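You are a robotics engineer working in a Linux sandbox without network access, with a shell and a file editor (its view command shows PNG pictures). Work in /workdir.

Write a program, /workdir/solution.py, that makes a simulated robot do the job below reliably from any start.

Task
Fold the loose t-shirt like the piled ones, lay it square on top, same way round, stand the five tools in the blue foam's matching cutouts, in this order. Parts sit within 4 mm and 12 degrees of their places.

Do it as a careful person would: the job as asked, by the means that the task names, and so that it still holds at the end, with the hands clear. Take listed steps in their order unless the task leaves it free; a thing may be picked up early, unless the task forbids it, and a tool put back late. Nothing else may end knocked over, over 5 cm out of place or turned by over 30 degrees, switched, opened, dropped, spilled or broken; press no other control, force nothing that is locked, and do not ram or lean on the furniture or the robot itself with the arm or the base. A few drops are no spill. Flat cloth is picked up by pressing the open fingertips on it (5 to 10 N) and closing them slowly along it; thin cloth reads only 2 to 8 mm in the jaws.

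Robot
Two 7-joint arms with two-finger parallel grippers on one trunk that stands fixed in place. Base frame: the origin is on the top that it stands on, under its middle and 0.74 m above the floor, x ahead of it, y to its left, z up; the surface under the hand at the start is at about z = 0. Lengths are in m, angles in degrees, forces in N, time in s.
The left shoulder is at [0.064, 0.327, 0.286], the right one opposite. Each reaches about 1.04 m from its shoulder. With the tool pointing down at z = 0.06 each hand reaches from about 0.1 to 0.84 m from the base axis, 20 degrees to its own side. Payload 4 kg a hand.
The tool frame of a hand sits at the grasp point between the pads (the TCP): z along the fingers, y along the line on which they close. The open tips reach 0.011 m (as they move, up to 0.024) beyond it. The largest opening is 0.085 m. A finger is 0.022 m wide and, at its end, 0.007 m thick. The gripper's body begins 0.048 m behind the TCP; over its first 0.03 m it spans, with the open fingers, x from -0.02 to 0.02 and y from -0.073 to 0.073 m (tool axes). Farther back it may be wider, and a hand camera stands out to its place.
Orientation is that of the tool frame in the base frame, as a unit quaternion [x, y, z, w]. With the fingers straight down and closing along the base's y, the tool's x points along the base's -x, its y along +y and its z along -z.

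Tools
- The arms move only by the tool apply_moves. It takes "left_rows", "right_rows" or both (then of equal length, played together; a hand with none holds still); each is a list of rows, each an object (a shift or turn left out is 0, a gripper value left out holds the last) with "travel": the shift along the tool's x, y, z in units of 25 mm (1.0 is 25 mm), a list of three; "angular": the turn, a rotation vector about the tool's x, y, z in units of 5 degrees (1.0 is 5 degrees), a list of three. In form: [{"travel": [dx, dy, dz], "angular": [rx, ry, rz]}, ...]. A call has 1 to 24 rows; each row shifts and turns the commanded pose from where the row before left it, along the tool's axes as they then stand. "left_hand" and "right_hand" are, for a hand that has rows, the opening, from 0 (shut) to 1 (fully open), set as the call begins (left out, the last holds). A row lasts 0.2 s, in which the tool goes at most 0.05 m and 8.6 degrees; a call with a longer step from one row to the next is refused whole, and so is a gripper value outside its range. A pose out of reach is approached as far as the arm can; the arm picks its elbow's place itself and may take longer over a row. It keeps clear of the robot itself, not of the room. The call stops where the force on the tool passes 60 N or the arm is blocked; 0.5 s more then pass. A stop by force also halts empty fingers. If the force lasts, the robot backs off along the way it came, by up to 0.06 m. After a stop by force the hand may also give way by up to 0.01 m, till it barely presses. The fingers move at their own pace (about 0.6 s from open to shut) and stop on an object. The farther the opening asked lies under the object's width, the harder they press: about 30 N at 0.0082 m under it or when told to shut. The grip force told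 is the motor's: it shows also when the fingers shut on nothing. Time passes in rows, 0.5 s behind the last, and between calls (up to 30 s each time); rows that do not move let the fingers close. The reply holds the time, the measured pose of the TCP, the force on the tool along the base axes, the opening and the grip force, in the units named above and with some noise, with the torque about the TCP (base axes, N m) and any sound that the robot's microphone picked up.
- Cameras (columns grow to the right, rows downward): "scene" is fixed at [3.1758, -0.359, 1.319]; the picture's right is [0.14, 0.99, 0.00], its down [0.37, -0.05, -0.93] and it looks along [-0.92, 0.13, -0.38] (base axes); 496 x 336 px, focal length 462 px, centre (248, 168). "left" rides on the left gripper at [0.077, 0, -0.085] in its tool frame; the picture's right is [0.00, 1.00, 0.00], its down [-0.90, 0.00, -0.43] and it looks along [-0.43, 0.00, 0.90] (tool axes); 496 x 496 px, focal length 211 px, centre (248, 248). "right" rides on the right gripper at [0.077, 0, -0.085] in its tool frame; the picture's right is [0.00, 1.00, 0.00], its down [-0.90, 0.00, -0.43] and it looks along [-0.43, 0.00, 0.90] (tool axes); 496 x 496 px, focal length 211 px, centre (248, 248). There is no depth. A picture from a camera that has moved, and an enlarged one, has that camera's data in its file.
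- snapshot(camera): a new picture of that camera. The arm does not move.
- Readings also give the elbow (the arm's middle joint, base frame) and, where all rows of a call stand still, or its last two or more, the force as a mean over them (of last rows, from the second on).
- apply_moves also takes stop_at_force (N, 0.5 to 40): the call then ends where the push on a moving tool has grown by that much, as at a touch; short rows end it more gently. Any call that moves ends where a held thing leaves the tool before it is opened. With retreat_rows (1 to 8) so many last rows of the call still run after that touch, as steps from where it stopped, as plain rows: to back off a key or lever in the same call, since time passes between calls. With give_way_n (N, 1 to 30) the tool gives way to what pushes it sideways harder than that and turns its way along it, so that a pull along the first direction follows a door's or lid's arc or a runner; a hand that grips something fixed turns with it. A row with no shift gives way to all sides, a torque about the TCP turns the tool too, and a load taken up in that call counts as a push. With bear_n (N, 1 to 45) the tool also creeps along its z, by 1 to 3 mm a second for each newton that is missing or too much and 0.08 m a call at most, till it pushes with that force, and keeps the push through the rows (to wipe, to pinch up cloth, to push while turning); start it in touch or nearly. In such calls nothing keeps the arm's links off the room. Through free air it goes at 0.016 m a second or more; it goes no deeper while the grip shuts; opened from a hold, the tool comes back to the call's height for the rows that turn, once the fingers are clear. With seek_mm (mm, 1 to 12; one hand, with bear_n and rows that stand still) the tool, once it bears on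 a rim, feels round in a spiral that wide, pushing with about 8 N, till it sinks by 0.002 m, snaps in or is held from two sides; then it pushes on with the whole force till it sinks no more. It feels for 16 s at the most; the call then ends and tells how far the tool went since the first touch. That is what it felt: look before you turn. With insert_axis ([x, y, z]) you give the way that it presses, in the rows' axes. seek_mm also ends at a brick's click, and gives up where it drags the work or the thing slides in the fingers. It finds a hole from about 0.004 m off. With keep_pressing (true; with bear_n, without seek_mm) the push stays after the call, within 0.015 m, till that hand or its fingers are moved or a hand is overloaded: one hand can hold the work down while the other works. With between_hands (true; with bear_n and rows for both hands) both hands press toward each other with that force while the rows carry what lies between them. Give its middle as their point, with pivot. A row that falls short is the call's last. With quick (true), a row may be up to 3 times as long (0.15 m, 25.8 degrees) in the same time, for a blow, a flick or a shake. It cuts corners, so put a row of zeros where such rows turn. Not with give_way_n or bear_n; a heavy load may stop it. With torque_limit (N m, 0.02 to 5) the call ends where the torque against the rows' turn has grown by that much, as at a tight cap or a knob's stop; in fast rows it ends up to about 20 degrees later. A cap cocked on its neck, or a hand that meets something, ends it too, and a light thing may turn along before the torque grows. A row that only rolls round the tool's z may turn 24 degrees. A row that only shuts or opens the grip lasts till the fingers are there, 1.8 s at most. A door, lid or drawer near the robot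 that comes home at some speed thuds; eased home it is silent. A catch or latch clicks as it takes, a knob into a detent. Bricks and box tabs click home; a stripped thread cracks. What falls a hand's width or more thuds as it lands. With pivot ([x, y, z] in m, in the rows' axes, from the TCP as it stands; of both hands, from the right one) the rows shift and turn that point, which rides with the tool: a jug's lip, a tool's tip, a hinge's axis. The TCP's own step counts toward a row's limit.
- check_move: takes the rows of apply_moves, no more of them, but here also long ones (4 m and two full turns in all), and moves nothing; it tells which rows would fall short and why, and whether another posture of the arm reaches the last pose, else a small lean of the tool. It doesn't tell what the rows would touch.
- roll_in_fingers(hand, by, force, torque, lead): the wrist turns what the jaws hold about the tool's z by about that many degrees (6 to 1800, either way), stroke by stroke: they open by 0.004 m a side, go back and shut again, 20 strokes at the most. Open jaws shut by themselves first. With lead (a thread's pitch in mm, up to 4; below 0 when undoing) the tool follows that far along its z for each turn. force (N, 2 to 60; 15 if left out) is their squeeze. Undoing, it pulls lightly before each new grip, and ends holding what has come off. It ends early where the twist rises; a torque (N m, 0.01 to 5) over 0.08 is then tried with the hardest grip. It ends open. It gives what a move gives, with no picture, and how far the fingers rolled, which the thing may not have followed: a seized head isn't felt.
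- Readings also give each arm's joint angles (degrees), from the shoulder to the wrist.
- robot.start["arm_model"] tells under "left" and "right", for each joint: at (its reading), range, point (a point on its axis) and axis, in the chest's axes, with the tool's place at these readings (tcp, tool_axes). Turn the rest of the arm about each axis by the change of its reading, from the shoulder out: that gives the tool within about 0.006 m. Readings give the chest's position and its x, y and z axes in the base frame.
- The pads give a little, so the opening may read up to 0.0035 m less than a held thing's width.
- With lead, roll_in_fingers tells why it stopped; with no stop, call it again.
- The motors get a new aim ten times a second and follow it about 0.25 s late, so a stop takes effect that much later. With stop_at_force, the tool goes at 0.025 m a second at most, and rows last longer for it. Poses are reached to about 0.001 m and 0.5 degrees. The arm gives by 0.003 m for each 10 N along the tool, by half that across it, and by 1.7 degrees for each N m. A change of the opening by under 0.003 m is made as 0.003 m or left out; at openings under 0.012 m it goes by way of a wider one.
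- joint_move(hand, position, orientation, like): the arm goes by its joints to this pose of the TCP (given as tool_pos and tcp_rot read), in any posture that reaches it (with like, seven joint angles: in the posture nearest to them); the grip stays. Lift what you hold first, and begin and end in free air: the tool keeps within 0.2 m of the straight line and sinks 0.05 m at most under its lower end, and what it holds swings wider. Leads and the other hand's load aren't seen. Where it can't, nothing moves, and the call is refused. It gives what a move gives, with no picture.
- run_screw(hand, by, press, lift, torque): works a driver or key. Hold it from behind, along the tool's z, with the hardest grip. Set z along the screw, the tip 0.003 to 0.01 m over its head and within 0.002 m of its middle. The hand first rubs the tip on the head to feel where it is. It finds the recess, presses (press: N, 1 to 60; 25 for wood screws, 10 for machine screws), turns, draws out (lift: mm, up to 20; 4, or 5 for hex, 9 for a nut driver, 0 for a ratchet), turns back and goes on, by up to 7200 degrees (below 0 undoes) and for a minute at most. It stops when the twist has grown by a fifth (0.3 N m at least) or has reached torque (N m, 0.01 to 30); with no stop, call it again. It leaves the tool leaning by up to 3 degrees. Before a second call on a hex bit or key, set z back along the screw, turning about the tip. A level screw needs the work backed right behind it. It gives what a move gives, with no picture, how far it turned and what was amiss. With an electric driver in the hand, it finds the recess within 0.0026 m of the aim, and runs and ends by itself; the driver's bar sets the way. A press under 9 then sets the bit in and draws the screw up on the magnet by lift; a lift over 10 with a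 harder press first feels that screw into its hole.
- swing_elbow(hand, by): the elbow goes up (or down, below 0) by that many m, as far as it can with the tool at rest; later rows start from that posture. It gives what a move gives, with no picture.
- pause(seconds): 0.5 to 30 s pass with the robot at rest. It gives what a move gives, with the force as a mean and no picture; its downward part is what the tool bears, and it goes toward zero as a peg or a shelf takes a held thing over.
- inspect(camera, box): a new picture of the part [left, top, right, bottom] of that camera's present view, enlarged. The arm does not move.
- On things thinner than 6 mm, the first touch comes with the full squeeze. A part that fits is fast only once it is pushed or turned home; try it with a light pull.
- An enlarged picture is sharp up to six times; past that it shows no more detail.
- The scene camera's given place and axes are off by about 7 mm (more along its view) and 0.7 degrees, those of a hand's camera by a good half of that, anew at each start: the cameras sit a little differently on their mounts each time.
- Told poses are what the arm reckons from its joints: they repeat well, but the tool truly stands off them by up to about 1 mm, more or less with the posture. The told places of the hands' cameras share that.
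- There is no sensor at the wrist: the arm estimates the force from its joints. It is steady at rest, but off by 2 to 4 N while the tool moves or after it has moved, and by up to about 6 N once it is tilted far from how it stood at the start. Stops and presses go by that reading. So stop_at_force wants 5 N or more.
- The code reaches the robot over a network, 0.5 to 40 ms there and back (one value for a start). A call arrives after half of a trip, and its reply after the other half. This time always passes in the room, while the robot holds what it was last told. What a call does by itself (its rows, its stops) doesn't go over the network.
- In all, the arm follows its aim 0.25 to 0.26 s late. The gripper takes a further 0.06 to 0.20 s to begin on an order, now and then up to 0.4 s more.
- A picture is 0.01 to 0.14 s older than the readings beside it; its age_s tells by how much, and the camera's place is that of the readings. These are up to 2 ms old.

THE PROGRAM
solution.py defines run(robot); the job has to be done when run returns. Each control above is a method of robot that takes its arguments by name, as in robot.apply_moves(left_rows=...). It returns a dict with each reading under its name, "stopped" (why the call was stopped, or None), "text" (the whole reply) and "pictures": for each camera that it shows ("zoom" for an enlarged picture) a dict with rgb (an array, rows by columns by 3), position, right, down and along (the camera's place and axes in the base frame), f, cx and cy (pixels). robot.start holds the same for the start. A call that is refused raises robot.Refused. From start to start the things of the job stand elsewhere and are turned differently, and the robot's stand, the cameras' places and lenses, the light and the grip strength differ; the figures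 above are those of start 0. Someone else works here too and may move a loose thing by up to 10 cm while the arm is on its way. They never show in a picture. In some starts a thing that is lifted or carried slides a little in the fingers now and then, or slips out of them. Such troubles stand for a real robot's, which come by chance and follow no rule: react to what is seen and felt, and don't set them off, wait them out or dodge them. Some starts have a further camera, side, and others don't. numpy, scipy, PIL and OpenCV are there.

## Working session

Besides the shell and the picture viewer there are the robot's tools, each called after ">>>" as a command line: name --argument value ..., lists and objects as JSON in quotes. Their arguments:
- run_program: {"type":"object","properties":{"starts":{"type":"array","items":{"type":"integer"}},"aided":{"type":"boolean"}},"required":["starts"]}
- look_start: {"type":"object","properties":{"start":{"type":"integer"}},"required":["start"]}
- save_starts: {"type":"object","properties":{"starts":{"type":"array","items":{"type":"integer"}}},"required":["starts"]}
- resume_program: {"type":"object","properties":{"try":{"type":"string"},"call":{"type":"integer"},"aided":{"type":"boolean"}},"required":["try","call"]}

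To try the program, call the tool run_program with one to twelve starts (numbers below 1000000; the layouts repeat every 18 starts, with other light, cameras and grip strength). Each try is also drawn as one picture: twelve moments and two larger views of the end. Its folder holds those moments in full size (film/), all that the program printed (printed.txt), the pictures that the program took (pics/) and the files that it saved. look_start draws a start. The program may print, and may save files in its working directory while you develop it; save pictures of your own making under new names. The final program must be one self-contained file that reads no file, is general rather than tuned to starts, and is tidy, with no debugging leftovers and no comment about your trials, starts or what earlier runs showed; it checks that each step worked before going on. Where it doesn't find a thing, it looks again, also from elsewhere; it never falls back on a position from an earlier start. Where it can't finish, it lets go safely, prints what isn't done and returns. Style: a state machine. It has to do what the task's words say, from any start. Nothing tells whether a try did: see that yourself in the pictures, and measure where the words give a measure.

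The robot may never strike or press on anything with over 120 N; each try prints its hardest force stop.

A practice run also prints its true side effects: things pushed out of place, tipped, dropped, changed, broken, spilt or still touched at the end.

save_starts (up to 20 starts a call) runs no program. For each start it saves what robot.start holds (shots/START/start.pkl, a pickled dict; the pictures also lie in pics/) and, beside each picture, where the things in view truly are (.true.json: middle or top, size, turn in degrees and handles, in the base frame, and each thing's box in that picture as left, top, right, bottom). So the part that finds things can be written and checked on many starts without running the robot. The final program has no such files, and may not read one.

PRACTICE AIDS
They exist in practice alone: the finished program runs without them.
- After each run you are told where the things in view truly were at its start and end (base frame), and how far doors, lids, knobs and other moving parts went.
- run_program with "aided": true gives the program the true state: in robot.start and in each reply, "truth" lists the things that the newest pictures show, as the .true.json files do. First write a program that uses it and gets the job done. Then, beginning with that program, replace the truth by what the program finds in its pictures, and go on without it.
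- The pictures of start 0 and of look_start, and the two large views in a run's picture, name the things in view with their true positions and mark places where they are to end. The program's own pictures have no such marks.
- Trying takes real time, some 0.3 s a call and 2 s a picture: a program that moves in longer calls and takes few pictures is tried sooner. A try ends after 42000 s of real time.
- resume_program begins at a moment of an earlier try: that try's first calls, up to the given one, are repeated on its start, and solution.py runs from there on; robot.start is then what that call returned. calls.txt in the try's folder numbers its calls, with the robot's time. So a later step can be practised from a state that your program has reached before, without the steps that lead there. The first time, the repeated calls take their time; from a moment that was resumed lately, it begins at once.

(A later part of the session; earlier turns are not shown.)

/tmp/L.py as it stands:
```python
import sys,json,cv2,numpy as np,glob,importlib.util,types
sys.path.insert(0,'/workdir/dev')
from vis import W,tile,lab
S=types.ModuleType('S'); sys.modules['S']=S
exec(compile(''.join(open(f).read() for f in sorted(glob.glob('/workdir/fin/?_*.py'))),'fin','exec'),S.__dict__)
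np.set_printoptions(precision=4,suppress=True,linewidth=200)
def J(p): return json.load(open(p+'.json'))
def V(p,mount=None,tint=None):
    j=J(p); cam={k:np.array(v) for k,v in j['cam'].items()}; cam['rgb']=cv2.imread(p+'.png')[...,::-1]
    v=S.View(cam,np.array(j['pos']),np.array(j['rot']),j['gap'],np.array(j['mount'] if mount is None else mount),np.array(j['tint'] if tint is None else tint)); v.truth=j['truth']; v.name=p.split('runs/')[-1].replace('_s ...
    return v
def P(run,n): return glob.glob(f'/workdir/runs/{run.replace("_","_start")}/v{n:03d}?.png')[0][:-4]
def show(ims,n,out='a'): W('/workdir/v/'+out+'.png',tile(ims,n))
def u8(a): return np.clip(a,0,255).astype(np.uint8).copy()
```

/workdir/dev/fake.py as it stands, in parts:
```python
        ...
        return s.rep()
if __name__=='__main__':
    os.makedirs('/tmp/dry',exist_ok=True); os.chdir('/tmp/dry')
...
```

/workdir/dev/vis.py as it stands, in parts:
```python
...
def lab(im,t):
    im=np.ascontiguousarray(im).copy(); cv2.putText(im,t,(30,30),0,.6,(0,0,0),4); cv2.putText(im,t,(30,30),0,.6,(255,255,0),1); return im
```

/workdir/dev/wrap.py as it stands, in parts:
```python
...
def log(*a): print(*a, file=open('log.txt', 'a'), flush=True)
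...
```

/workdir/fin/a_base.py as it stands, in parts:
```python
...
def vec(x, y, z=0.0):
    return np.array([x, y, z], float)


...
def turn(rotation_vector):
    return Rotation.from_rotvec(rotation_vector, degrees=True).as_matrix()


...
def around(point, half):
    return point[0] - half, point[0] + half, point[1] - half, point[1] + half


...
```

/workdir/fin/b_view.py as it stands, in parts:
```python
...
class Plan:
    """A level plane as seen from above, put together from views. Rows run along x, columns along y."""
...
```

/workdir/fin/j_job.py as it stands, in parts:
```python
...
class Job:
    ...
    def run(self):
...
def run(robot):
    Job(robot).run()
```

View /workdir/v/a.png

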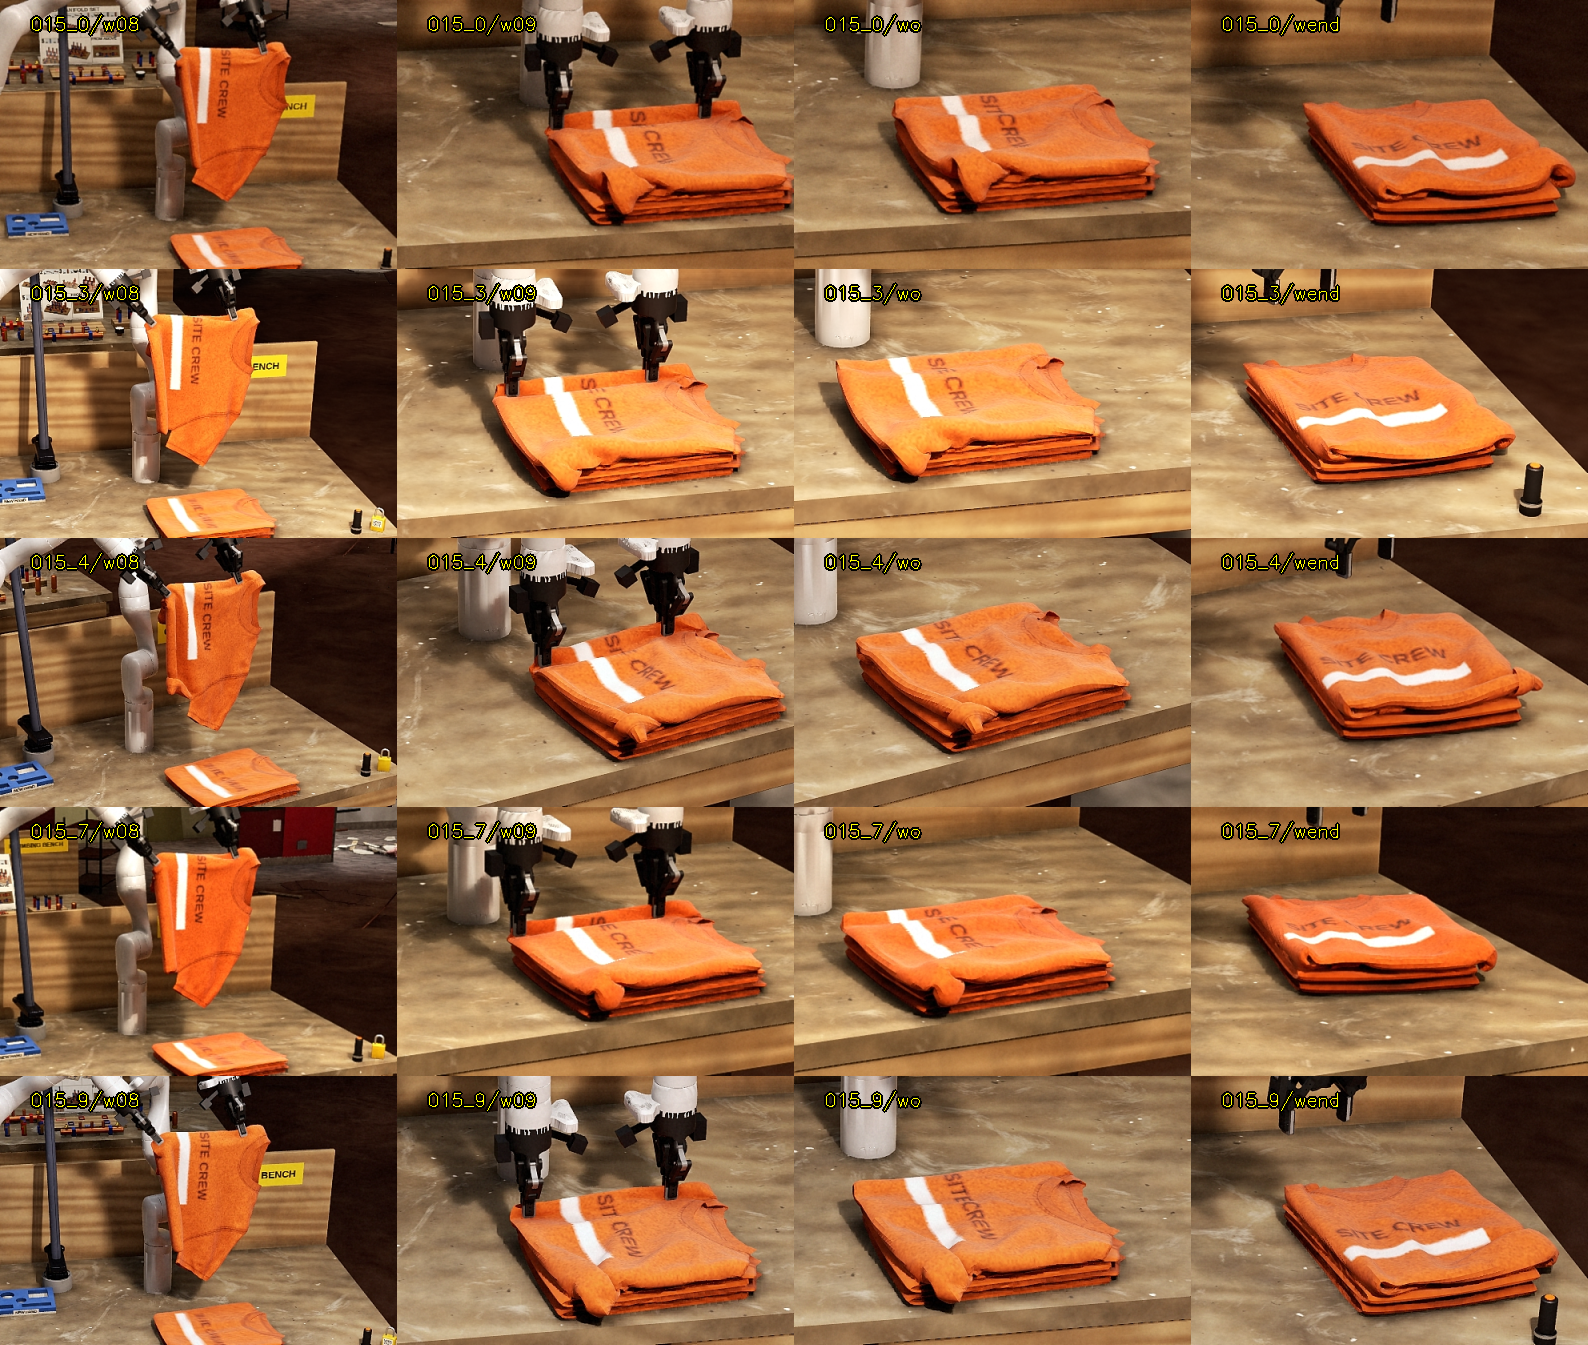

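```bash
cd /workdir; cat > /tmp/pk.py <<'E'
from L import *
import re
def packet(run,cell=.0008):
    L=open(f'/workdir/runs/{run.replace("_","_start")}/log.txt').read().split('\n')
    i=[k for k,l in enumerate(L) if l.startswith('STATE check_fold')]
    if not i: return None
    n0=int(L[i[0]].split()[-1])
    fs=sorted(f for f in glob.glob(f'/workdir/runs/{run.replace("_","_start")}/v???l.png') if int(f[-8:-5])>n0)
    v=V(fs[0][:-4])
    t=sorted([t for t in v.truth if t['name'].startswith('folded')],key=lambda t:-t['centre'][2])
    pl=[l for l in L[:i[0]] if l.startswith('   pile')][-1]
    m=re.match(r'\s+pile v\d+ \[([^\]]*)\] (\S+)',pl); c=np.array(m[1].split(),float); yaw=float(m[2])
    plan=S.Plan([v],S.around(c,.24),.055,cell); im=u8(plan.rgb)
    R=S.turn(S.Z*yaw)
    for e,col in ((0,(0,255,0)),(.015,(0,255,255))):
        pts=np.array([c+R@S.vec(a*(.186+e),b*(.143+e)) for a,b in ((1,1),(1,-1),(-1,-1),(-1,1))])
        cv2.polylines(im,[((pts-plan.origin)[:,1::-1]/cell).astype(np.int32)],True,col,1)
    pts=np.array([c+R@S.vec(a*.2,0) for a in (1,-1)]); cv2.polylines(im,[((pts-plan.origin)[:,1::-1]/cell).astype(np.int32)],False,(0,255,0),1)
    return lab(im,run)
if __name__=='__main__':
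    show([p for p in map(packet,sys.argv[2:]) if p is not None],int(sys.argv[1]))
E
cd /tmp; python3 pk.py 3 015_0 015_3 015_4 015_7 015_9
```

```text
(no output)
```

View /workdir/v/a.png

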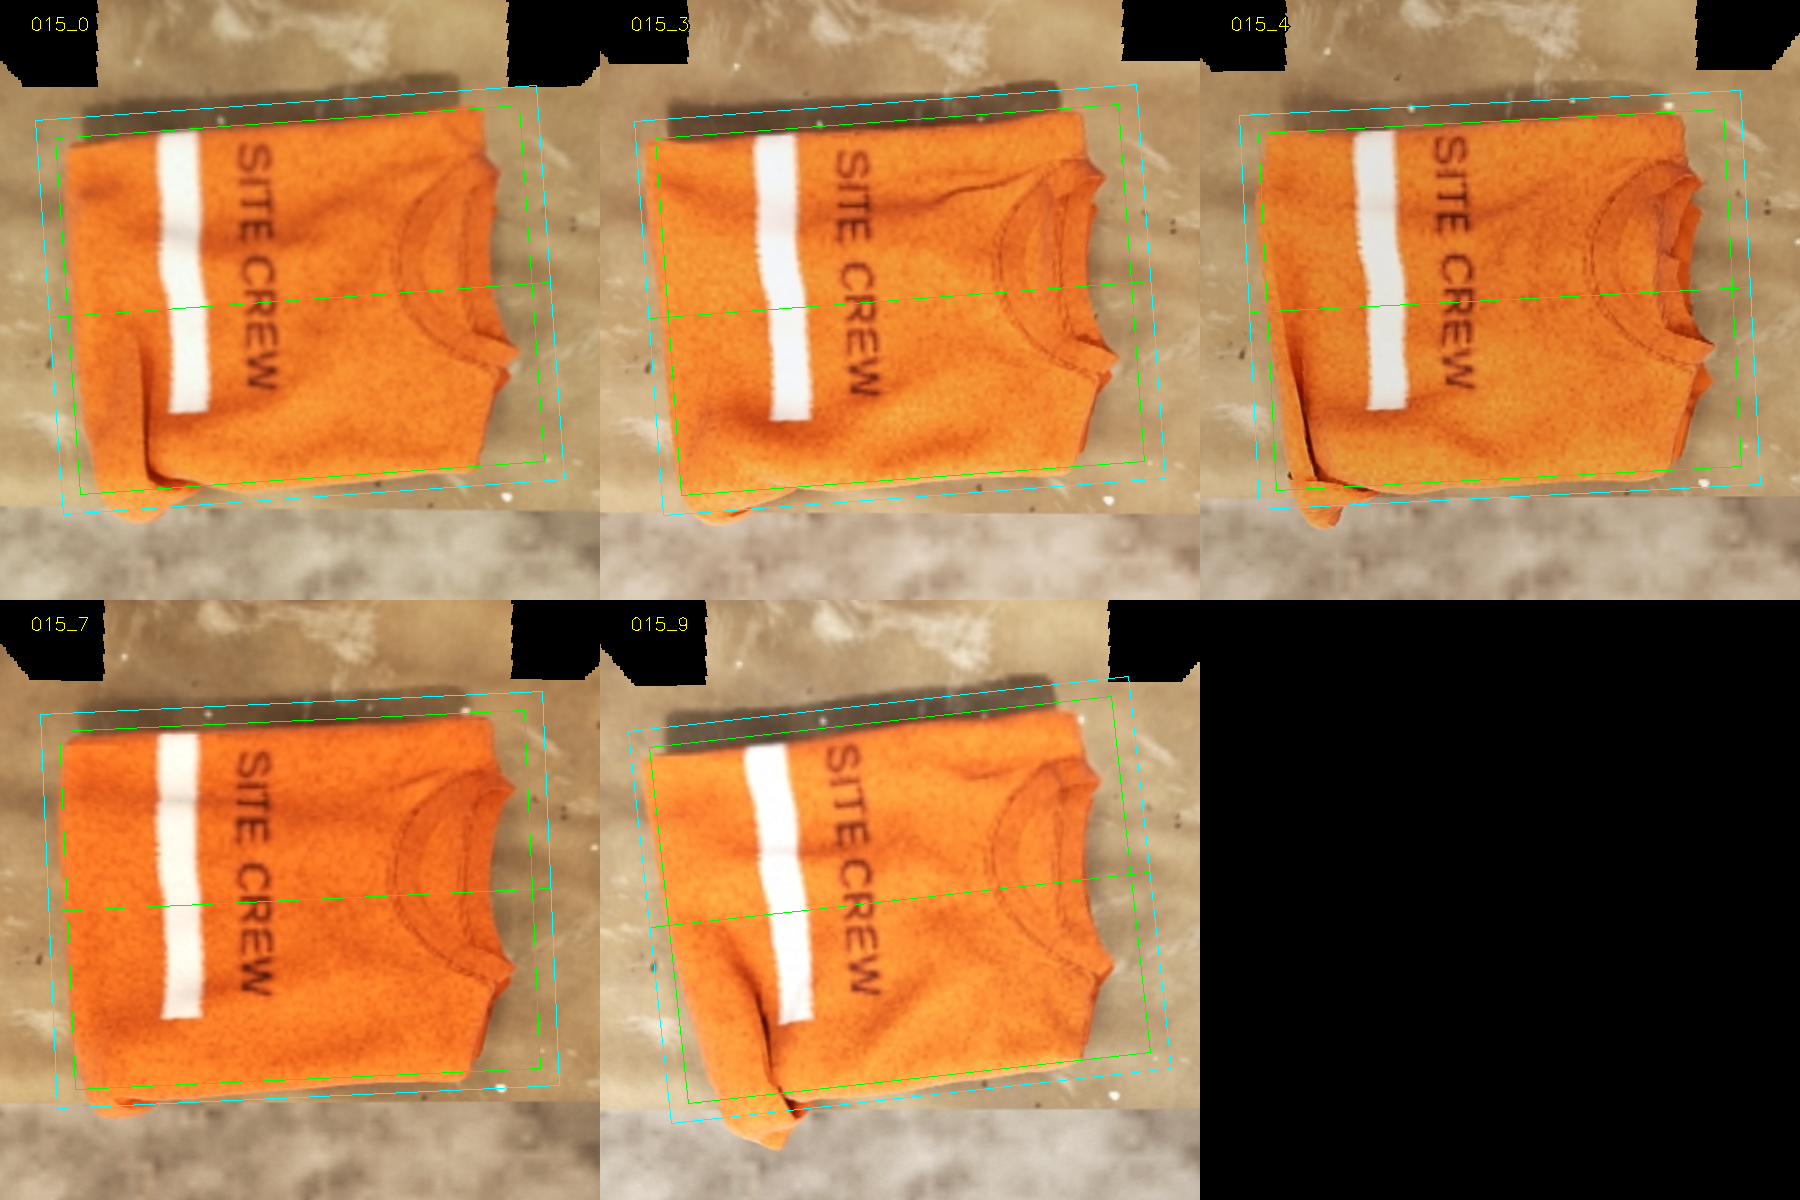

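```bash
cd /workdir; for s in 1 13 43 187 7; do echo == $s; awk '/STATE spread/{f=1} /STATE (fetch_pile|return_foam)/{f=0} f' runs/015_start$s/log.txt | grep -v 'joint\|^\[' | cut -c1-330; done
```

```text
== 1
STATE spread call 176
   SHIRT v180 {'centre': [0.29, 0.254, 0.014], 'corners': [[0.176, 0.519, 0.009], [0.168, 0.038, 0.006], [0.52, 0.072, 0.022], [0.508, 0.447, 0.002]], 'top_z': 0.057, 'own_corners': [[0.511, 0.074, 0.002], [0.508, 0.447, 0.002], [0.176, 0.519, 0.009], [0.19, 0.04, 0.002]], 'lies_open': 0.43, 'neck': [0.15, 0.26, 0.002]}
   shirt moved? v184 False
   shirt moved? v185 False
   T spread 1 {'centre': [0.292, 0.254, 0.016], 'corners': [[0.176, 0.519, 0.009], [0.168, 0.038, 0.006], [0.518, 0.055, 0.039], [0.504, 0.442, 0.066]], 'top_z': 0.078, 'own_corners': [[0.527, 0.075, 0.071], [0.503, 0.442, 0.055], [0.176, 0.519, 0.009], [0.19, 0.04, 0.002]], 'lies_open': 0.44, 'neck': [0.15, 0.26, 0.002]}
   T spread 2 {'centre': [0.255, 0.013, 0.354], 'corners': [[0.227, 0.273, 0.145], [0.219, -0.224, 0.132], [0.297, -0.213, 0.666], [0.275, 0.272, 0.147]], 'top_z': 0.725, 'own_corners': [[0.29, -0.212, 0.678], [0.29, 0.227, 0.715], [0.279, 0.235, 0.148], [0.27, -0.205, 0.155]], 'lies_open': 0.13, 'neck': [0.244, 0.019, 0.048]}
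   T spread 3 {'centre': [0.484, 0.008, 0.012], 'corners': [[0.337, -0.207, 0.001], [0.567, -0.239, 0.008], [0.592, 0.25, 0.004], [0.376, 0.277, 0.013]], 'top_z': 0.074, 'own_corners': [[0.567, -0.207, 0.068], [0.556, 0.224, 0.048], [0.443, 0.255, 0.001], [0.427, -0.235, 0.001]], 'lies_open': 0.44, 'neck': [0.283, 0.015, 0.002]}
STATE halve call 193
   SHIRT v197 {'centre': [0.485, 0.008, 0.011], 'corners': [[0.337, -0.207, 0.001], [0.567, -0.239, 0.008], [0.592, 0.25, 0.004], [0.376, 0.277, 0.013]], 'top_z': 0.066, 'own_corners': [[0.579, -0.211, 0.027], [0.556, 0.234, 0.032], [0.443, 0.255, 0.001], [0.427, -0.235, 0.001]], 'lies_open': 0.44, 'neck': [0.283, 0.015, 0.002]}
   collar (array([0.2679, 0.0151, 0.    ]), np.float64(0.12290178302481897))
   shirt moved? v203 False
   shirt moved? v204 False
   T halve 4 {'centre': [0.246, -0.025, 0.393], 'corners': [[0.196, -0.231, 0.444], [0.253, -0.256, 0.08], [0.291, 0.221, 0.429], [0.238, 0.211, 0.456]], 'top_z': 0.65, 'own_corners': [[0.235, -0.255, 0.057], [0.27, 0.12, 0.041], [0.227, 0.184, 0.486], [0.221, -0.193, 0.484]], 'lies_open': 0.11, 'neck': [0.202, -0.017, 0.589]}
   T halve 5 {'centre': [0.491, -0.029, 0.032], 'corners': [[0.339, 0.164, 0.013], [0.31, -0.248, 0.006], [0.619, -0.256, 0.014], [0.616, 0.2, 0.011]], 'top_z': 0.14, 'own_corners': [[0.32, -0.252, 0.002], [0.342, 0.139, 0.002], [0.521, 0.188, 0.014], [0.483, -0.234, 0.014]], 'lies_open': 0.42, 'neck': [0.378, -0.017, 0.091]}
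   T halve 6 {'centre': [0.415, -0.026, 0.01], 'corners': [[0.274, 0.169, 0.011], [0.278, -0.249, 0.002], [0.544, -0.271, 0.013], [0.574, 0.198, 0.007]], 'top_z': 0.036, 'own_corners': [[0.288, -0.256, 0.002], [0.327, 0.14, 0.001], [0.448, 0.192, 0.003], [0.414, -0.233, 0.012]], 'lies_open': 0.45, 'neck': [0.24, -0.013, 0.002]}
   SHIRT v227 {'centre': [0.416, -0.026, 0.01], 'corners': [[0.275, 0.173, 0.011], [0.278, -0.25, 0.003], [0.544, -0.271, 0.012], [0.574, 0.198, 0.007]], 'top_z': 0.036, 'own_corners': [[0.288, -0.256, 0.002], [0.326, 0.14, 0.001], [0.449, 0.192, 0.003], [0.415, -0.233, 0.013]], 'lies_open': 0.45, 'neck': [0.24, -0.012, 0.002]}
   collar (array([ 0.2207, -0.0107,  0.    ]), np.float64(-3.8150290667031754))
   half (array([ 0.2207, -0.0107,  0.    ]), np.float64(-4.393210356629487), np.float64(0.35900000000000076)) hem None
== 13
STATE spread call 169
   SHIRT v174 {'centre': [0.321, 0.264, 0.014], 'corners': [[0.201, 0.527, 0.009], [0.205, 0.045, 0.006], [0.555, 0.094, 0.021], [0.534, 0.462, 0.002]], 'top_z': 0.057, 'own_corners': [[0.545, 0.089, 0.002], [0.534, 0.462, 0.002], [0.201, 0.527, 0.009], [0.228, 0.047, 0.002]], 'lies_open': 0.43, 'neck': [0.18, 0.267, 0.002]}
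   shirt moved? v178 False
   shirt moved? v179 False
   T spread 1 {'centre': [0.323, 0.264, 0.017], 'corners': [[0.201, 0.527, 0.009], [0.205, 0.045, 0.006], [0.563, 0.1, 0.059], [0.532, 0.458, 0.055]], 'top_z': 0.083, 'own_corners': [[0.545, 0.093, 0.052], [0.531, 0.459, 0.057], [0.201, 0.527, 0.009], [0.228, 0.047, 0.002]], 'lies_open': 0.44, 'neck': [0.18, 0.267, 0.002]}
   T spread 2 {'centre': [0.252, 0.017, 0.351], 'corners': [[0.202, 0.282, 0.151], [0.238, -0.234, 0.146], [0.273, -0.224, 0.152], [0.249, 0.285, 0.152]], 'top_z': 0.724, 'own_corners': [[0.286, -0.205, 0.652], [0.29, 0.224, 0.715], [0.258, 0.248, 0.151], [0.267, -0.2, 0.146]], 'lies_open': 0.12, 'neck': [0.238, 0.033, 0.044]}
   T spread 3 {'centre': [0.482, 0.018, 0.013], 'corners': [[0.36, 0.286, 0.003], [0.355, -0.219, 0.003], [0.57, -0.225, 0.003], [0.576, 0.265, 0.003]], 'top_z': 0.08, 'own_corners': [[0.552, -0.207, 0.047], [0.557, 0.225, 0.05], [0.44, 0.244, 0.004], [0.429, -0.22, 0.001]], 'lies_open': 0.45, 'neck': [0.276, 0.033, 0.002]}
STATE halve call 187
   SHIRT v192 {'centre': [0.482, 0.017, 0.012], 'corners': [[0.36, 0.286, 0.003], [0.355, -0.219, 0.003], [0.57, -0.225, 0.003], [0.532, 0.308, 0.004]], 'top_z': 0.066, 'own_corners': [[0.558, -0.222, 0.029], [0.563, 0.204, 0.013], [0.44, 0.244, 0.004], [0.429, -0.22, 0.001]], 'lies_open': 0.45, 'neck': [0.276, 0.033, 0.002]}
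   collar (array([0.2617, 0.0346, 0.    ]), np.float64(-1.1626280035698924))
   shirt moved? v198 False
   shirt moved? v199 False
   T halve 4 {'centre': [0.246, -0.037, 0.396], 'corners': [[0.197, 0.185, 0.479], [0.25, -0.265, 0.445], [0.31, -0.247, 0.073], [0.25, 0.227, 0.458]], 'top_z': 0.654, 'own_corners': [[0.305, -0.251, 0.063], [0.248, 0.165, 0.042], [0.198, 0.183, 0.491], [0.223, -0.233, 0.497]], 'lies_open': 0.12, 'neck': [0.198, -0.021, 0.599]}
   T halve 5 {'centre': [0.482, -0.036, 0.029], 'corners': [[0.324, 0.164, 0.015], [0.319, -0.234, 0.004], [0.613, -0.273, 0.014], [0.62, 0.177, 0.013]], 'top_z': 0.141, 'own_corners': [[0.362, -0.215, 0.002], [0.341, 0.154, 0.002], [0.497, 0.237, 0.002], [0.493, -0.233, 0.01]], 'lies_open': 0.44, 'neck': [0.373, -0.019, 0.104]}
   T halve 6 {'centre': [0.403, -0.034, 0.01], 'corners': [[0.24, -0.196, 0.006], [0.542, -0.284, 0.007], [0.546, 0.179, 0.018], [0.263, 0.17, 0.012]], 'top_z': 0.037, 'own_corners': [[0.342, -0.213, 0.001], [0.328, 0.154, 0.001], [0.413, 0.257, 0.001], [0.416, -0.225, 0.015]], 'lies_open': 0.45, 'neck': [0.23, -0.016, 0.002]}
   SHIRT v216 {'centre': [0.403, -0.034, 0.01], 'corners': [[0.247, -0.206, 0.019], [0.543, -0.284, 0.006], [0.546, 0.179, 0.018], [0.273, 0.179, 0.004]], 'top_z': 0.042, 'own_corners': [[0.342, -0.213, 0.001], [0.328, 0.154, 0.002], [0.413, 0.257, 0.001], [0.417, -0.225, 0.015]], 'lies_open': 0.45, 'neck': [0.229, -0.018, 0.002
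SETBACK halve the collar does not lie flat
STATE halve call 216
   SHIRT v220 {'centre': [0.403, -0.034, 0.01], 'corners': [[0.247, -0.206, 0.019], [0.543, -0.284, 0.006], [0.546, 0.179, 0.018], [0.273, 0.179, 0.004]], 'top_z': 0.042, 'own_corners': [[0.342, -0.213, 0.001], [0.328, 0.154, 0.002], [0.413, 0.257, 0.001], [0.417, -0.225, 0.015]], 'lies_open': 0.45, 'neck': [0.229, -0.018, 0.002
   collar (array([ 0.2096, -0.0172,  0.    ]), np.float64(-3.054404822438248))
   shirt moved? v226 False
   shirt moved? v227 False
   T halve 7 {'centre': [0.259, 0.012, 0.494], 'corners': [[0.222, -0.223, 0.488], [0.262, -0.229, 0.574], [0.349, 0.193, 0.439], [0.233, 0.201, 0.514]], 'top_z': 0.666, 'own_corners': [[0.217, 0.046, 0.17], [0.223, 0.173, 0.606], [0.231, 0.183, 0.513], [0.21, -0.188, 0.545]], 'lies_open': 0.15, 'neck': [0.209, -0.015, 0.593]}
   T halve 8 {'centre': [0.527, 0.006, 0.046], 'corners': [[0.397, 0.166, 0.123], [0.395, -0.197, 0.118], [0.571, -0.256, 0.023], [0.636, 0.197, -0.014]], 'top_z': 0.157, 'own_corners': [[0.455, 0.041, 0.007], [0.419, 0.187, 0.086], [0.471, 0.188, 0.003], [0.432, -0.217, 0.021]], 'lies_open': 0.33, 'neck': [0.381, -0.018, 0.098]
   T halve 9 {'centre': [0.475, 0.009, 0.015], 'corners': [[0.298, 0.167, 0.01], [0.313, -0.197, 0.005], [0.546, -0.269, 0.003], [0.586, 0.212, 0.01]], 'top_z': 0.048, 'own_corners': [[0.442, 0.039, 0.006], [0.356, 0.185, 0.001], [0.436, 0.19, 0.008], [0.436, -0.218, 0.004]], 'lies_open': 0.42, 'neck': [0.287, -0.02, 0.002]}
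   SHIRT v244 {'centre': [0.476, 0.009, 0.014], 'corners': [[0.329, 0.204, 0.008], [0.319, -0.209, 0.006], [0.547, -0.269, 0.002], [0.586, 0.212, 0.01]], 'top_z': 0.044, 'own_corners': [[0.442, 0.039, 0.006], [0.355, 0.189, 0.002], [0.436, 0.19, 0.008], [0.435, -0.218, 0.004]], 'lies_open': 0.43, 'neck': [0.281, -0.022, 0.003]}
   collar (array([ 0.2617, -0.0188,  0.    ]), np.float64(2.280144491169303))
   half (array([ 0.2617, -0.0188,  0.    ]), np.float64(3.8811340359542923), np.float64(0.36200000000000077)) hem None
== 43
STATE spread call 159
   SHIRT v163 {'centre': [0.296, 0.257, 0.014], 'corners': [[0.17, 0.517, 0.009], [0.185, 0.036, 0.006], [0.534, 0.087, 0.022], [0.504, 0.461, 0.002]], 'top_z': 0.057, 'own_corners': [[0.525, 0.089, 0.002], [0.504, 0.461, 0.002], [0.17, 0.517, 0.009], [0.207, 0.039, 0.002]], 'lies_open': 0.42, 'neck': [0.155, 0.257, 0.002]}
   shirt moved? v167 False
   shirt moved? v168 False
   T spread 1 {'centre': [0.298, 0.258, 0.016], 'corners': [[0.17, 0.517, 0.009], [0.185, 0.036, 0.006], [0.534, 0.069, 0.039], [0.501, 0.455, 0.057]], 'top_z': 0.079, 'own_corners': [[0.537, 0.091, 0.073], [0.501, 0.455, 0.057], [0.17, 0.517, 0.009], [0.207, 0.039, 0.002]], 'lies_open': 0.44, 'neck': [0.155, 0.257, 0.002]}
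   T spread 2 {'centre': [0.257, 0.019, 0.346], 'corners': [[0.208, 0.277, 0.146], [0.241, -0.234, 0.144], [0.293, -0.215, 0.663], [0.268, 0.279, 0.147]], 'top_z': 0.724, 'own_corners': [[0.284, -0.212, 0.673], [0.289, 0.225, 0.716], [0.272, 0.253, 0.146], [0.268, -0.202, 0.142]], 'lies_open': 0.12, 'neck': [0.251, 0.033, 0.038]
   T spread 3 {'centre': [0.48, 0.015, 0.012], 'corners': [[0.347, 0.269, 0.002], [0.354, -0.223, 0.004], [0.567, -0.233, 0.001], [0.584, 0.26, 0.005]], 'top_z': 0.073, 'own_corners': [[0.563, -0.207, 0.067], [0.556, 0.225, 0.05], [0.441, 0.251, 0.005], [0.42, -0.229, 0.001]], 'lies_open': 0.45, 'neck': [0.274, 0.027, 0.002]}
STATE halve call 176
   SHIRT v180 {'centre': [0.48, 0.015, 0.011], 'corners': [[0.347, 0.269, 0.002], [0.354, -0.223, 0.004], [0.567, -0.233, 0.001], [0.584, 0.259, 0.004]], 'top_z': 0.062, 'own_corners': [[0.569, -0.202, 0.03], [0.558, 0.234, 0.032], [0.441, 0.251, 0.005], [0.42, -0.229, 0.001]], 'lies_open': 0.45, 'neck': [0.273, 0.027, 0.002]}
   collar (array([0.2592, 0.0258, 0.    ]), np.float64(-0.378671942874427))
   shirt moved? v186 False
   shirt moved? v187 False
   T halve 4 {'centre': [0.244, -0.032, 0.397], 'corners': [[0.222, -0.268, 0.075], [0.252, -0.274, 0.114], [0.27, 0.232, 0.442], [0.233, 0.225, 0.457]], 'top_z': 0.651, 'own_corners': [[0.243, -0.269, 0.064], [0.295, 0.12, 0.043], [0.203, 0.173, 0.484], [0.204, -0.199, 0.499]], 'lies_open': 0.12, 'neck': [0.2, -0.02, 0.591]}
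   T halve 5 {'centre': [0.486, -0.028, 0.03], 'corners': [[0.34, 0.158, 0.024], [0.326, -0.272, 0.008], [0.617, -0.275, 0.006], [0.601, 0.241, 0.002]], 'top_z': 0.139, 'own_corners': [[0.326, -0.272, 0.008], [0.344, 0.152, 0.002], [0.505, 0.178, 0.018], [0.464, -0.231, 0.019]], 'lies_open': 0.44, 'neck': [0.378, -0.016, 0.093]}
   T halve 6 {'centre': [0.414, -0.028, 0.011], 'corners': [[0.273, 0.168, 0.011], [0.295, -0.256, 0.003], [0.542, -0.28, 0.013], [0.519, 0.243, 0.009]], 'top_z': 0.042, 'own_corners': [[0.312, -0.273, 0.007], [0.33, 0.147, 0.001], [0.444, 0.179, 0.017], [0.413, -0.23, 0.011]], 'lies_open': 0.45, 'neck': [0.242, -0.014, 0.002]}
   SHIRT v210 {'centre': [0.414, -0.029, 0.011], 'corners': [[0.281, 0.176, 0.005], [0.311, -0.273, 0.007], [0.543, -0.281, 0.012], [0.52, 0.242, 0.009]], 'top_z': 0.044, 'own_corners': [[0.311, -0.273, 0.007], [0.33, 0.147, 0.001], [0.444, 0.178, 0.016], [0.413, -0.23, 0.01]], 'lies_open': 0.46, 'neck': [0.24, -0.016, 0.002]}
SETBACK halve the collar does not lie flat
STATE halve call 210
   SHIRT v214 {'centre': [0.414, -0.029, 0.011], 'corners': [[0.281, 0.176, 0.005], [0.311, -0.273, 0.007], [0.543, -0.281, 0.012], [0.52, 0.242, 0.009]], 'top_z': 0.044, 'own_corners': [[0.311, -0.273, 0.007], [0.33, 0.147, 0.001], [0.444, 0.178, 0.016], [0.413, -0.23, 0.01]], 'lies_open': 0.46, 'neck': [0.24, -0.016, 0.002]}
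SETBACK halve the collar does not lie flat
STATE halve call 214
   SHIRT v218 {'centre': [0.414, -0.029, 0.011], 'corners': [[0.281, 0.176, 0.005], [0.311, -0.273, 0.007], [0.543, -0.281, 0.012], [0.52, 0.242, 0.009]], 'top_z': 0.044, 'own_corners': [[0.311, -0.273, 0.007], [0.33, 0.147, 0.001], [0.444, 0.178, 0.016], [0.413, -0.23, 0.01]], 'lies_open': 0.46, 'neck': [0.24, -0.016, 0.002]}
SETBACK halve the collar does not lie flat
== 187
STATE spread call 159
   SHIRT v163 {'centre': [0.296, 0.257, 0.014], 'corners': [[0.17, 0.517, 0.009], [0.185, 0.036, 0.006], [0.534, 0.087, 0.022], [0.504, 0.461, 0.002]], 'top_z': 0.057, 'own_corners': [[0.525, 0.089, 0.002], [0.504, 0.461, 0.002], [0.17, 0.517, 0.009], [0.207, 0.039, 0.002]], 'lies_open': 0.42, 'neck': [0.155, 0.257, 0.002]}
   shirt moved? v167 False
   shirt moved? v168 False
   T spread 1 {'centre': [0.299, 0.257, 0.016], 'corners': [[0.17, 0.517, 0.009], [0.185, 0.036, 0.006], [0.541, 0.08, 0.066], [0.503, 0.452, 0.057]], 'top_z': 0.081, 'own_corners': [[0.53, 0.077, 0.061], [0.498, 0.454, 0.055], [0.17, 0.517, 0.009], [0.207, 0.039, 0.002]], 'lies_open': 0.45, 'neck': [0.155, 0.257, 0.002]}
   T spread 2 {'centre': [0.258, 0.012, 0.354], 'corners': [[0.223, 0.27, 0.145], [0.215, -0.219, 0.133], [0.295, -0.218, 0.672], [0.272, 0.273, 0.146]], 'top_z': 0.726, 'own_corners': [[0.288, -0.219, 0.662], [0.289, 0.225, 0.716], [0.28, 0.236, 0.148], [0.264, -0.207, 0.157]], 'lies_open': 0.12, 'neck': [0.25, 0.019, 0.048]}
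   T spread 3 {'centre': [0.488, 0.007, 0.012], 'corners': [[0.329, -0.196, 0.004], [0.567, -0.241, 0.003], [0.592, 0.25, 0.004], [0.366, 0.267, 0.002]], 'top_z': 0.077, 'own_corners': [[0.559, -0.219, 0.056], [0.557, 0.225, 0.05], [0.442, 0.245, 0.001], [0.434, -0.236, 0.001]], 'lies_open': 0.44, 'neck': [0.285, 0.015, 0.002]}
STATE halve call 182
   SHIRT v186 {'centre': [0.488, 0.008, 0.011], 'corners': [[0.329, -0.196, 0.004], [0.568, -0.241, 0.003], [0.592, 0.25, 0.003], [0.366, 0.267, 0.002]], 'top_z': 0.066, 'own_corners': [[0.569, -0.209, 0.02], [0.564, 0.229, 0.043], [0.442, 0.245, 0.001], [0.434, -0.236, 0.001]], 'lies_open': 0.44, 'neck': [0.285, 0.015, 0.002]}
   collar (array([0.268 , 0.0152, 0.    ]), np.float64(0.26666764712659485))
   shirt moved? v192 False
   shirt moved? v193 False
   T halve 4 {'centre': [0.243, -0.019, 0.389], 'corners': [[0.2, 0.218, 0.441], [0.228, -0.246, 0.443], [0.286, -0.227, 0.038], [0.246, 0.228, 0.438]], 'top_z': 0.653, 'own_corners': [[0.286, -0.227, 0.038], [0.269, 0.193, 0.038], [0.228, 0.171, 0.483], [0.223, -0.217, 0.48]], 'lies_open': 0.1, 'neck': [0.198, -0.016, 0.605]}
   T halve 5 {'centre': [0.481, -0.019, 0.029], 'corners': [[0.323, 0.187, 0.003], [0.328, -0.217, 0.02], [0.607, -0.262, 0.017], [0.616, 0.223, 0.005]], 'top_z': 0.14, 'own_corners': [[0.37, -0.214, 0.001], [0.341, 0.199, 0.004], [0.51, 0.194, 0.009], [0.482, -0.229, 0.012]], 'lies_open': 0.44, 'neck': [0.386, -0.017, 0.088]}
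   T halve 6 {'centre': [0.399, -0.02, 0.01], 'corners': [[0.252, 0.168, 0.012], [0.256, -0.2, 0.023], [0.536, -0.257, 0.012], [0.543, 0.22, 0.022]], 'top_z': 0.037, 'own_corners': [[0.343, -0.215, 0.002], [0.304, 0.196, 0.011], [0.429, 0.196, 0.011], [0.399, -0.223, 0.006]], 'lies_open': 0.43, 'neck': [0.231, -0.016, 0.002]}
   SHIRT v216 {'centre': [0.399, -0.02, 0.01], 'corners': [[0.256, 0.169, 0.013], [0.255, -0.201, 0.013], [0.536, -0.257, 0.012], [0.543, 0.22, 0.022]], 'top_z': 0.04, 'own_corners': [[0.341, -0.214, 0.002], [0.305, 0.195, 0.012], [0.43, 0.195, 0.011], [0.399, -0.223, 0.006]], 'lies_open': 0.43, 'neck': [0.23, -0.017, 0.002]}
SETBACK halve the collar does not lie flat
STATE halve call 216
   SHIRT v220 {'centre': [0.399, -0.02, 0.01], 'corners': [[0.256, 0.169, 0.013], [0.255, -0.201, 0.013], [0.536, -0.257, 0.012], [0.543, 0.22, 0.022]], 'top_z': 0.04, 'own_corners': [[0.341, -0.214, 0.002], [0.305, 0.195, 0.012], [0.43, 0.195, 0.011], [0.399, -0.223, 0.006]], 'lies_open': 0.43, 'neck': [0.23, -0.017, 0.002]}
SETBACK halve the collar does not lie flat
STATE halve call 220
   SHIRT v224 {'centre': [0.399, -0.02, 0.01], 'corners': [[0.256, 0.169, 0.013], [0.255, -0.201, 0.013], [0.536, -0.257, 0.012], [0.543, 0.22, 0.022]], 'top_z': 0.04, 'own_corners': [[0.341, -0.214, 0.002], [0.305, 0.195, 0.012], [0.43, 0.195, 0.011], [0.399, -0.223, 0.006]], 'lies_open': 0.43, 'neck': [0.23, -0.017, 0.002]}
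SETBACK halve the collar does not lie flat
== 7
STATE spread call 159
   SHIRT v163 {'centre': [0.296, 0.257, 0.014], 'corners': [[0.17, 0.517, 0.009], [0.185, 0.036, 0.006], [0.534, 0.087, 0.022], [0.504, 0.461, 0.002]], 'top_z': 0.057, 'own_corners': [[0.525, 0.089, 0.002], [0.504, 0.461, 0.002], [0.17, 0.517, 0.009], [0.207, 0.039, 0.002]], 'lies_open': 0.42, 'neck': [0.155, 0.257, 0.002]}
   shirt moved? v167 False
   shirt moved? v168 False
   T spread 1 {'centre': [0.299, 0.258, 0.016], 'corners': [[0.17, 0.517, 0.009], [0.185, 0.036, 0.006], [0.536, 0.079, 0.049], [0.503, 0.457, 0.066]], 'top_z': 0.08, 'own_corners': [[0.537, 0.091, 0.075], [0.501, 0.457, 0.054], [0.17, 0.517, 0.009], [0.207, 0.039, 0.002]], 'lies_open': 0.45, 'neck': [0.155, 0.257, 0.002]}
   T spread 2 {'centre': [0.25, 0.023, 0.349], 'corners': [[0.201, 0.286, 0.153], [0.235, -0.232, 0.143], [0.297, -0.207, 0.656], [0.248, 0.286, 0.152]], 'top_z': 0.725, 'own_corners': [[0.284, -0.212, 0.678], [0.29, 0.227, 0.714], [0.256, 0.249, 0.152], [0.265, -0.203, 0.14]], 'lies_open': 0.14, 'neck': [0.237, 0.041, 0.042]}
   T spread 3 {'centre': [0.481, 0.025, 0.012], 'corners': [[0.365, 0.295, 0.004], [0.354, -0.211, 0.002], [0.574, -0.221, 0.001], [0.547, 0.32, 0.003]], 'top_z': 0.075, 'own_corners': [[0.562, -0.206, 0.07], [0.559, 0.225, 0.048], [0.433, 0.25, 0.006], [0.433, -0.215, 0.001]], 'lies_open': 0.45, 'neck': [0.28, 0.042, 0.002]}
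STATE halve call 176
   SHIRT v180 {'centre': [0.482, 0.026, 0.011], 'corners': [[0.365, 0.295, 0.004], [0.354, -0.211, 0.002], [0.574, -0.22, 0.001], [0.547, 0.32, 0.003]], 'top_z': 0.067, 'own_corners': [[0.571, -0.202, 0.031], [0.564, 0.231, 0.025], [0.433, 0.25, 0.006], [0.433, -0.215, 0.001]], 'lies_open': 0.45, 'neck': [0.28, 0.042, 0.002]}
   collar (array([0.2654, 0.0416, 0.    ]), np.float64(-1.5303750584271858))
   shirt moved? v186 False
   shirt moved? v187 False
   T halve 4 {'centre': [0.247, -0.017, 0.401], 'corners': [[0.208, 0.242, 0.451], [0.264, -0.264, 0.452], [0.285, -0.27, 0.442], [0.237, 0.234, 0.453]], 'top_z': 0.651, 'own_corners': [[0.299, -0.172, 0.057], [0.277, 0.193, 0.048], [0.223, 0.153, 0.486], [0.216, -0.175, 0.496]], 'lies_open': 0.13, 'neck': [0.195, -0.019, 0.601]
   T halve 5 {'centre': [0.492, -0.018, 0.03], 'corners': [[0.315, 0.19, 0.005], [0.325, -0.24, 0.011], [0.609, -0.265, 0.019], [0.629, 0.21, -0.001]], 'top_z': 0.138, 'own_corners': [[0.331, -0.229, 0.002], [0.331, 0.205, 0.015], [0.492, 0.184, 0.006], [0.486, -0.212, 0.006]], 'lies_open': 0.44, 'neck': [0.374, -0.02, 0.102]}
   T halve 6 {'centre': [0.417, -0.021, 0.009], 'corners': [[0.259, 0.168, 0.011], [0.258, -0.2, 0.013], [0.565, -0.253, 0.001], [0.568, 0.211, 0.012]], 'top_z': 0.036, 'own_corners': [[0.313, -0.232, 0.001], [0.299, 0.203, 0.013], [0.436, 0.192, 0.005], [0.435, -0.218, 0.005]], 'lies_open': 0.46, 'neck': [0.238, -0.021, 0.002]}
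   SHIRT v206 {'centre': [0.417, -0.02, 0.009], 'corners': [[0.262, 0.172, 0.018], [0.261, -0.2, 0.016], [0.565, -0.253, 0.001], [0.569, 0.211, 0.011]], 'top_z': 0.037, 'own_corners': [[0.313, -0.232, 0.002], [0.299, 0.204, 0.014], [0.436, 0.192, 0.005], [0.436, -0.218, 0.005]], 'lies_open': 0.46, 'neck': [0.236, -0.019, 0.002]}
   collar (array([ 0.2178, -0.0204,  0.    ]), np.float64(-0.34922983742550495))
   half (array([ 0.2178, -0.0204,  0.    ]), np.float64(0.4066267265221172), np.float64(0.36500000000000077)) hem None
```

```bash
cd /tmp; cat > /tmp/hv.py <<'E'
from L import *
import re
def shirts(run,states=('halve',)):
    L=open(f'/workdir/runs/{run.replace("_","_start")}/log.txt').read().split('\n'); out=[]; st=None
    for l in L:
        if l.startswith('STATE'): st=l.split()[1]
        if l.startswith('   SHIRT') and st in states:
            n=int(l.split()[1][1:]); out.append((n,[V(P(run,n-1)),V(P(run,n))],eval(l[l.index('{'):])))
    return out
def draw(run,n,vs,t,cell=.0014):
    plan=S.Plan(vs,(.14,.66,-.36,.36),.005,cell); im=u8(plan.rgb)
    for k,c in enumerate(t.get('own_corners',[])):
        p=((np.array(c)-plan.origin)[1::-1]/cell).astype(int); cv2.circle(im,tuple(map(int,p)),4,(0,255,0) if k<2 else (0,0,255),1)
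    return lab(im,f'{run} v{n}')
if __name__=='__main__':
    show([draw(r,*s) for r in sys.argv[2:] for s in shirts(r)[:2]],int(sys.argv[1]))
E
python3 hv.py 4 015_1 015_13 015_43 015_187 015_7 015_0 015_3 015_9
```

```text
(no output)
```

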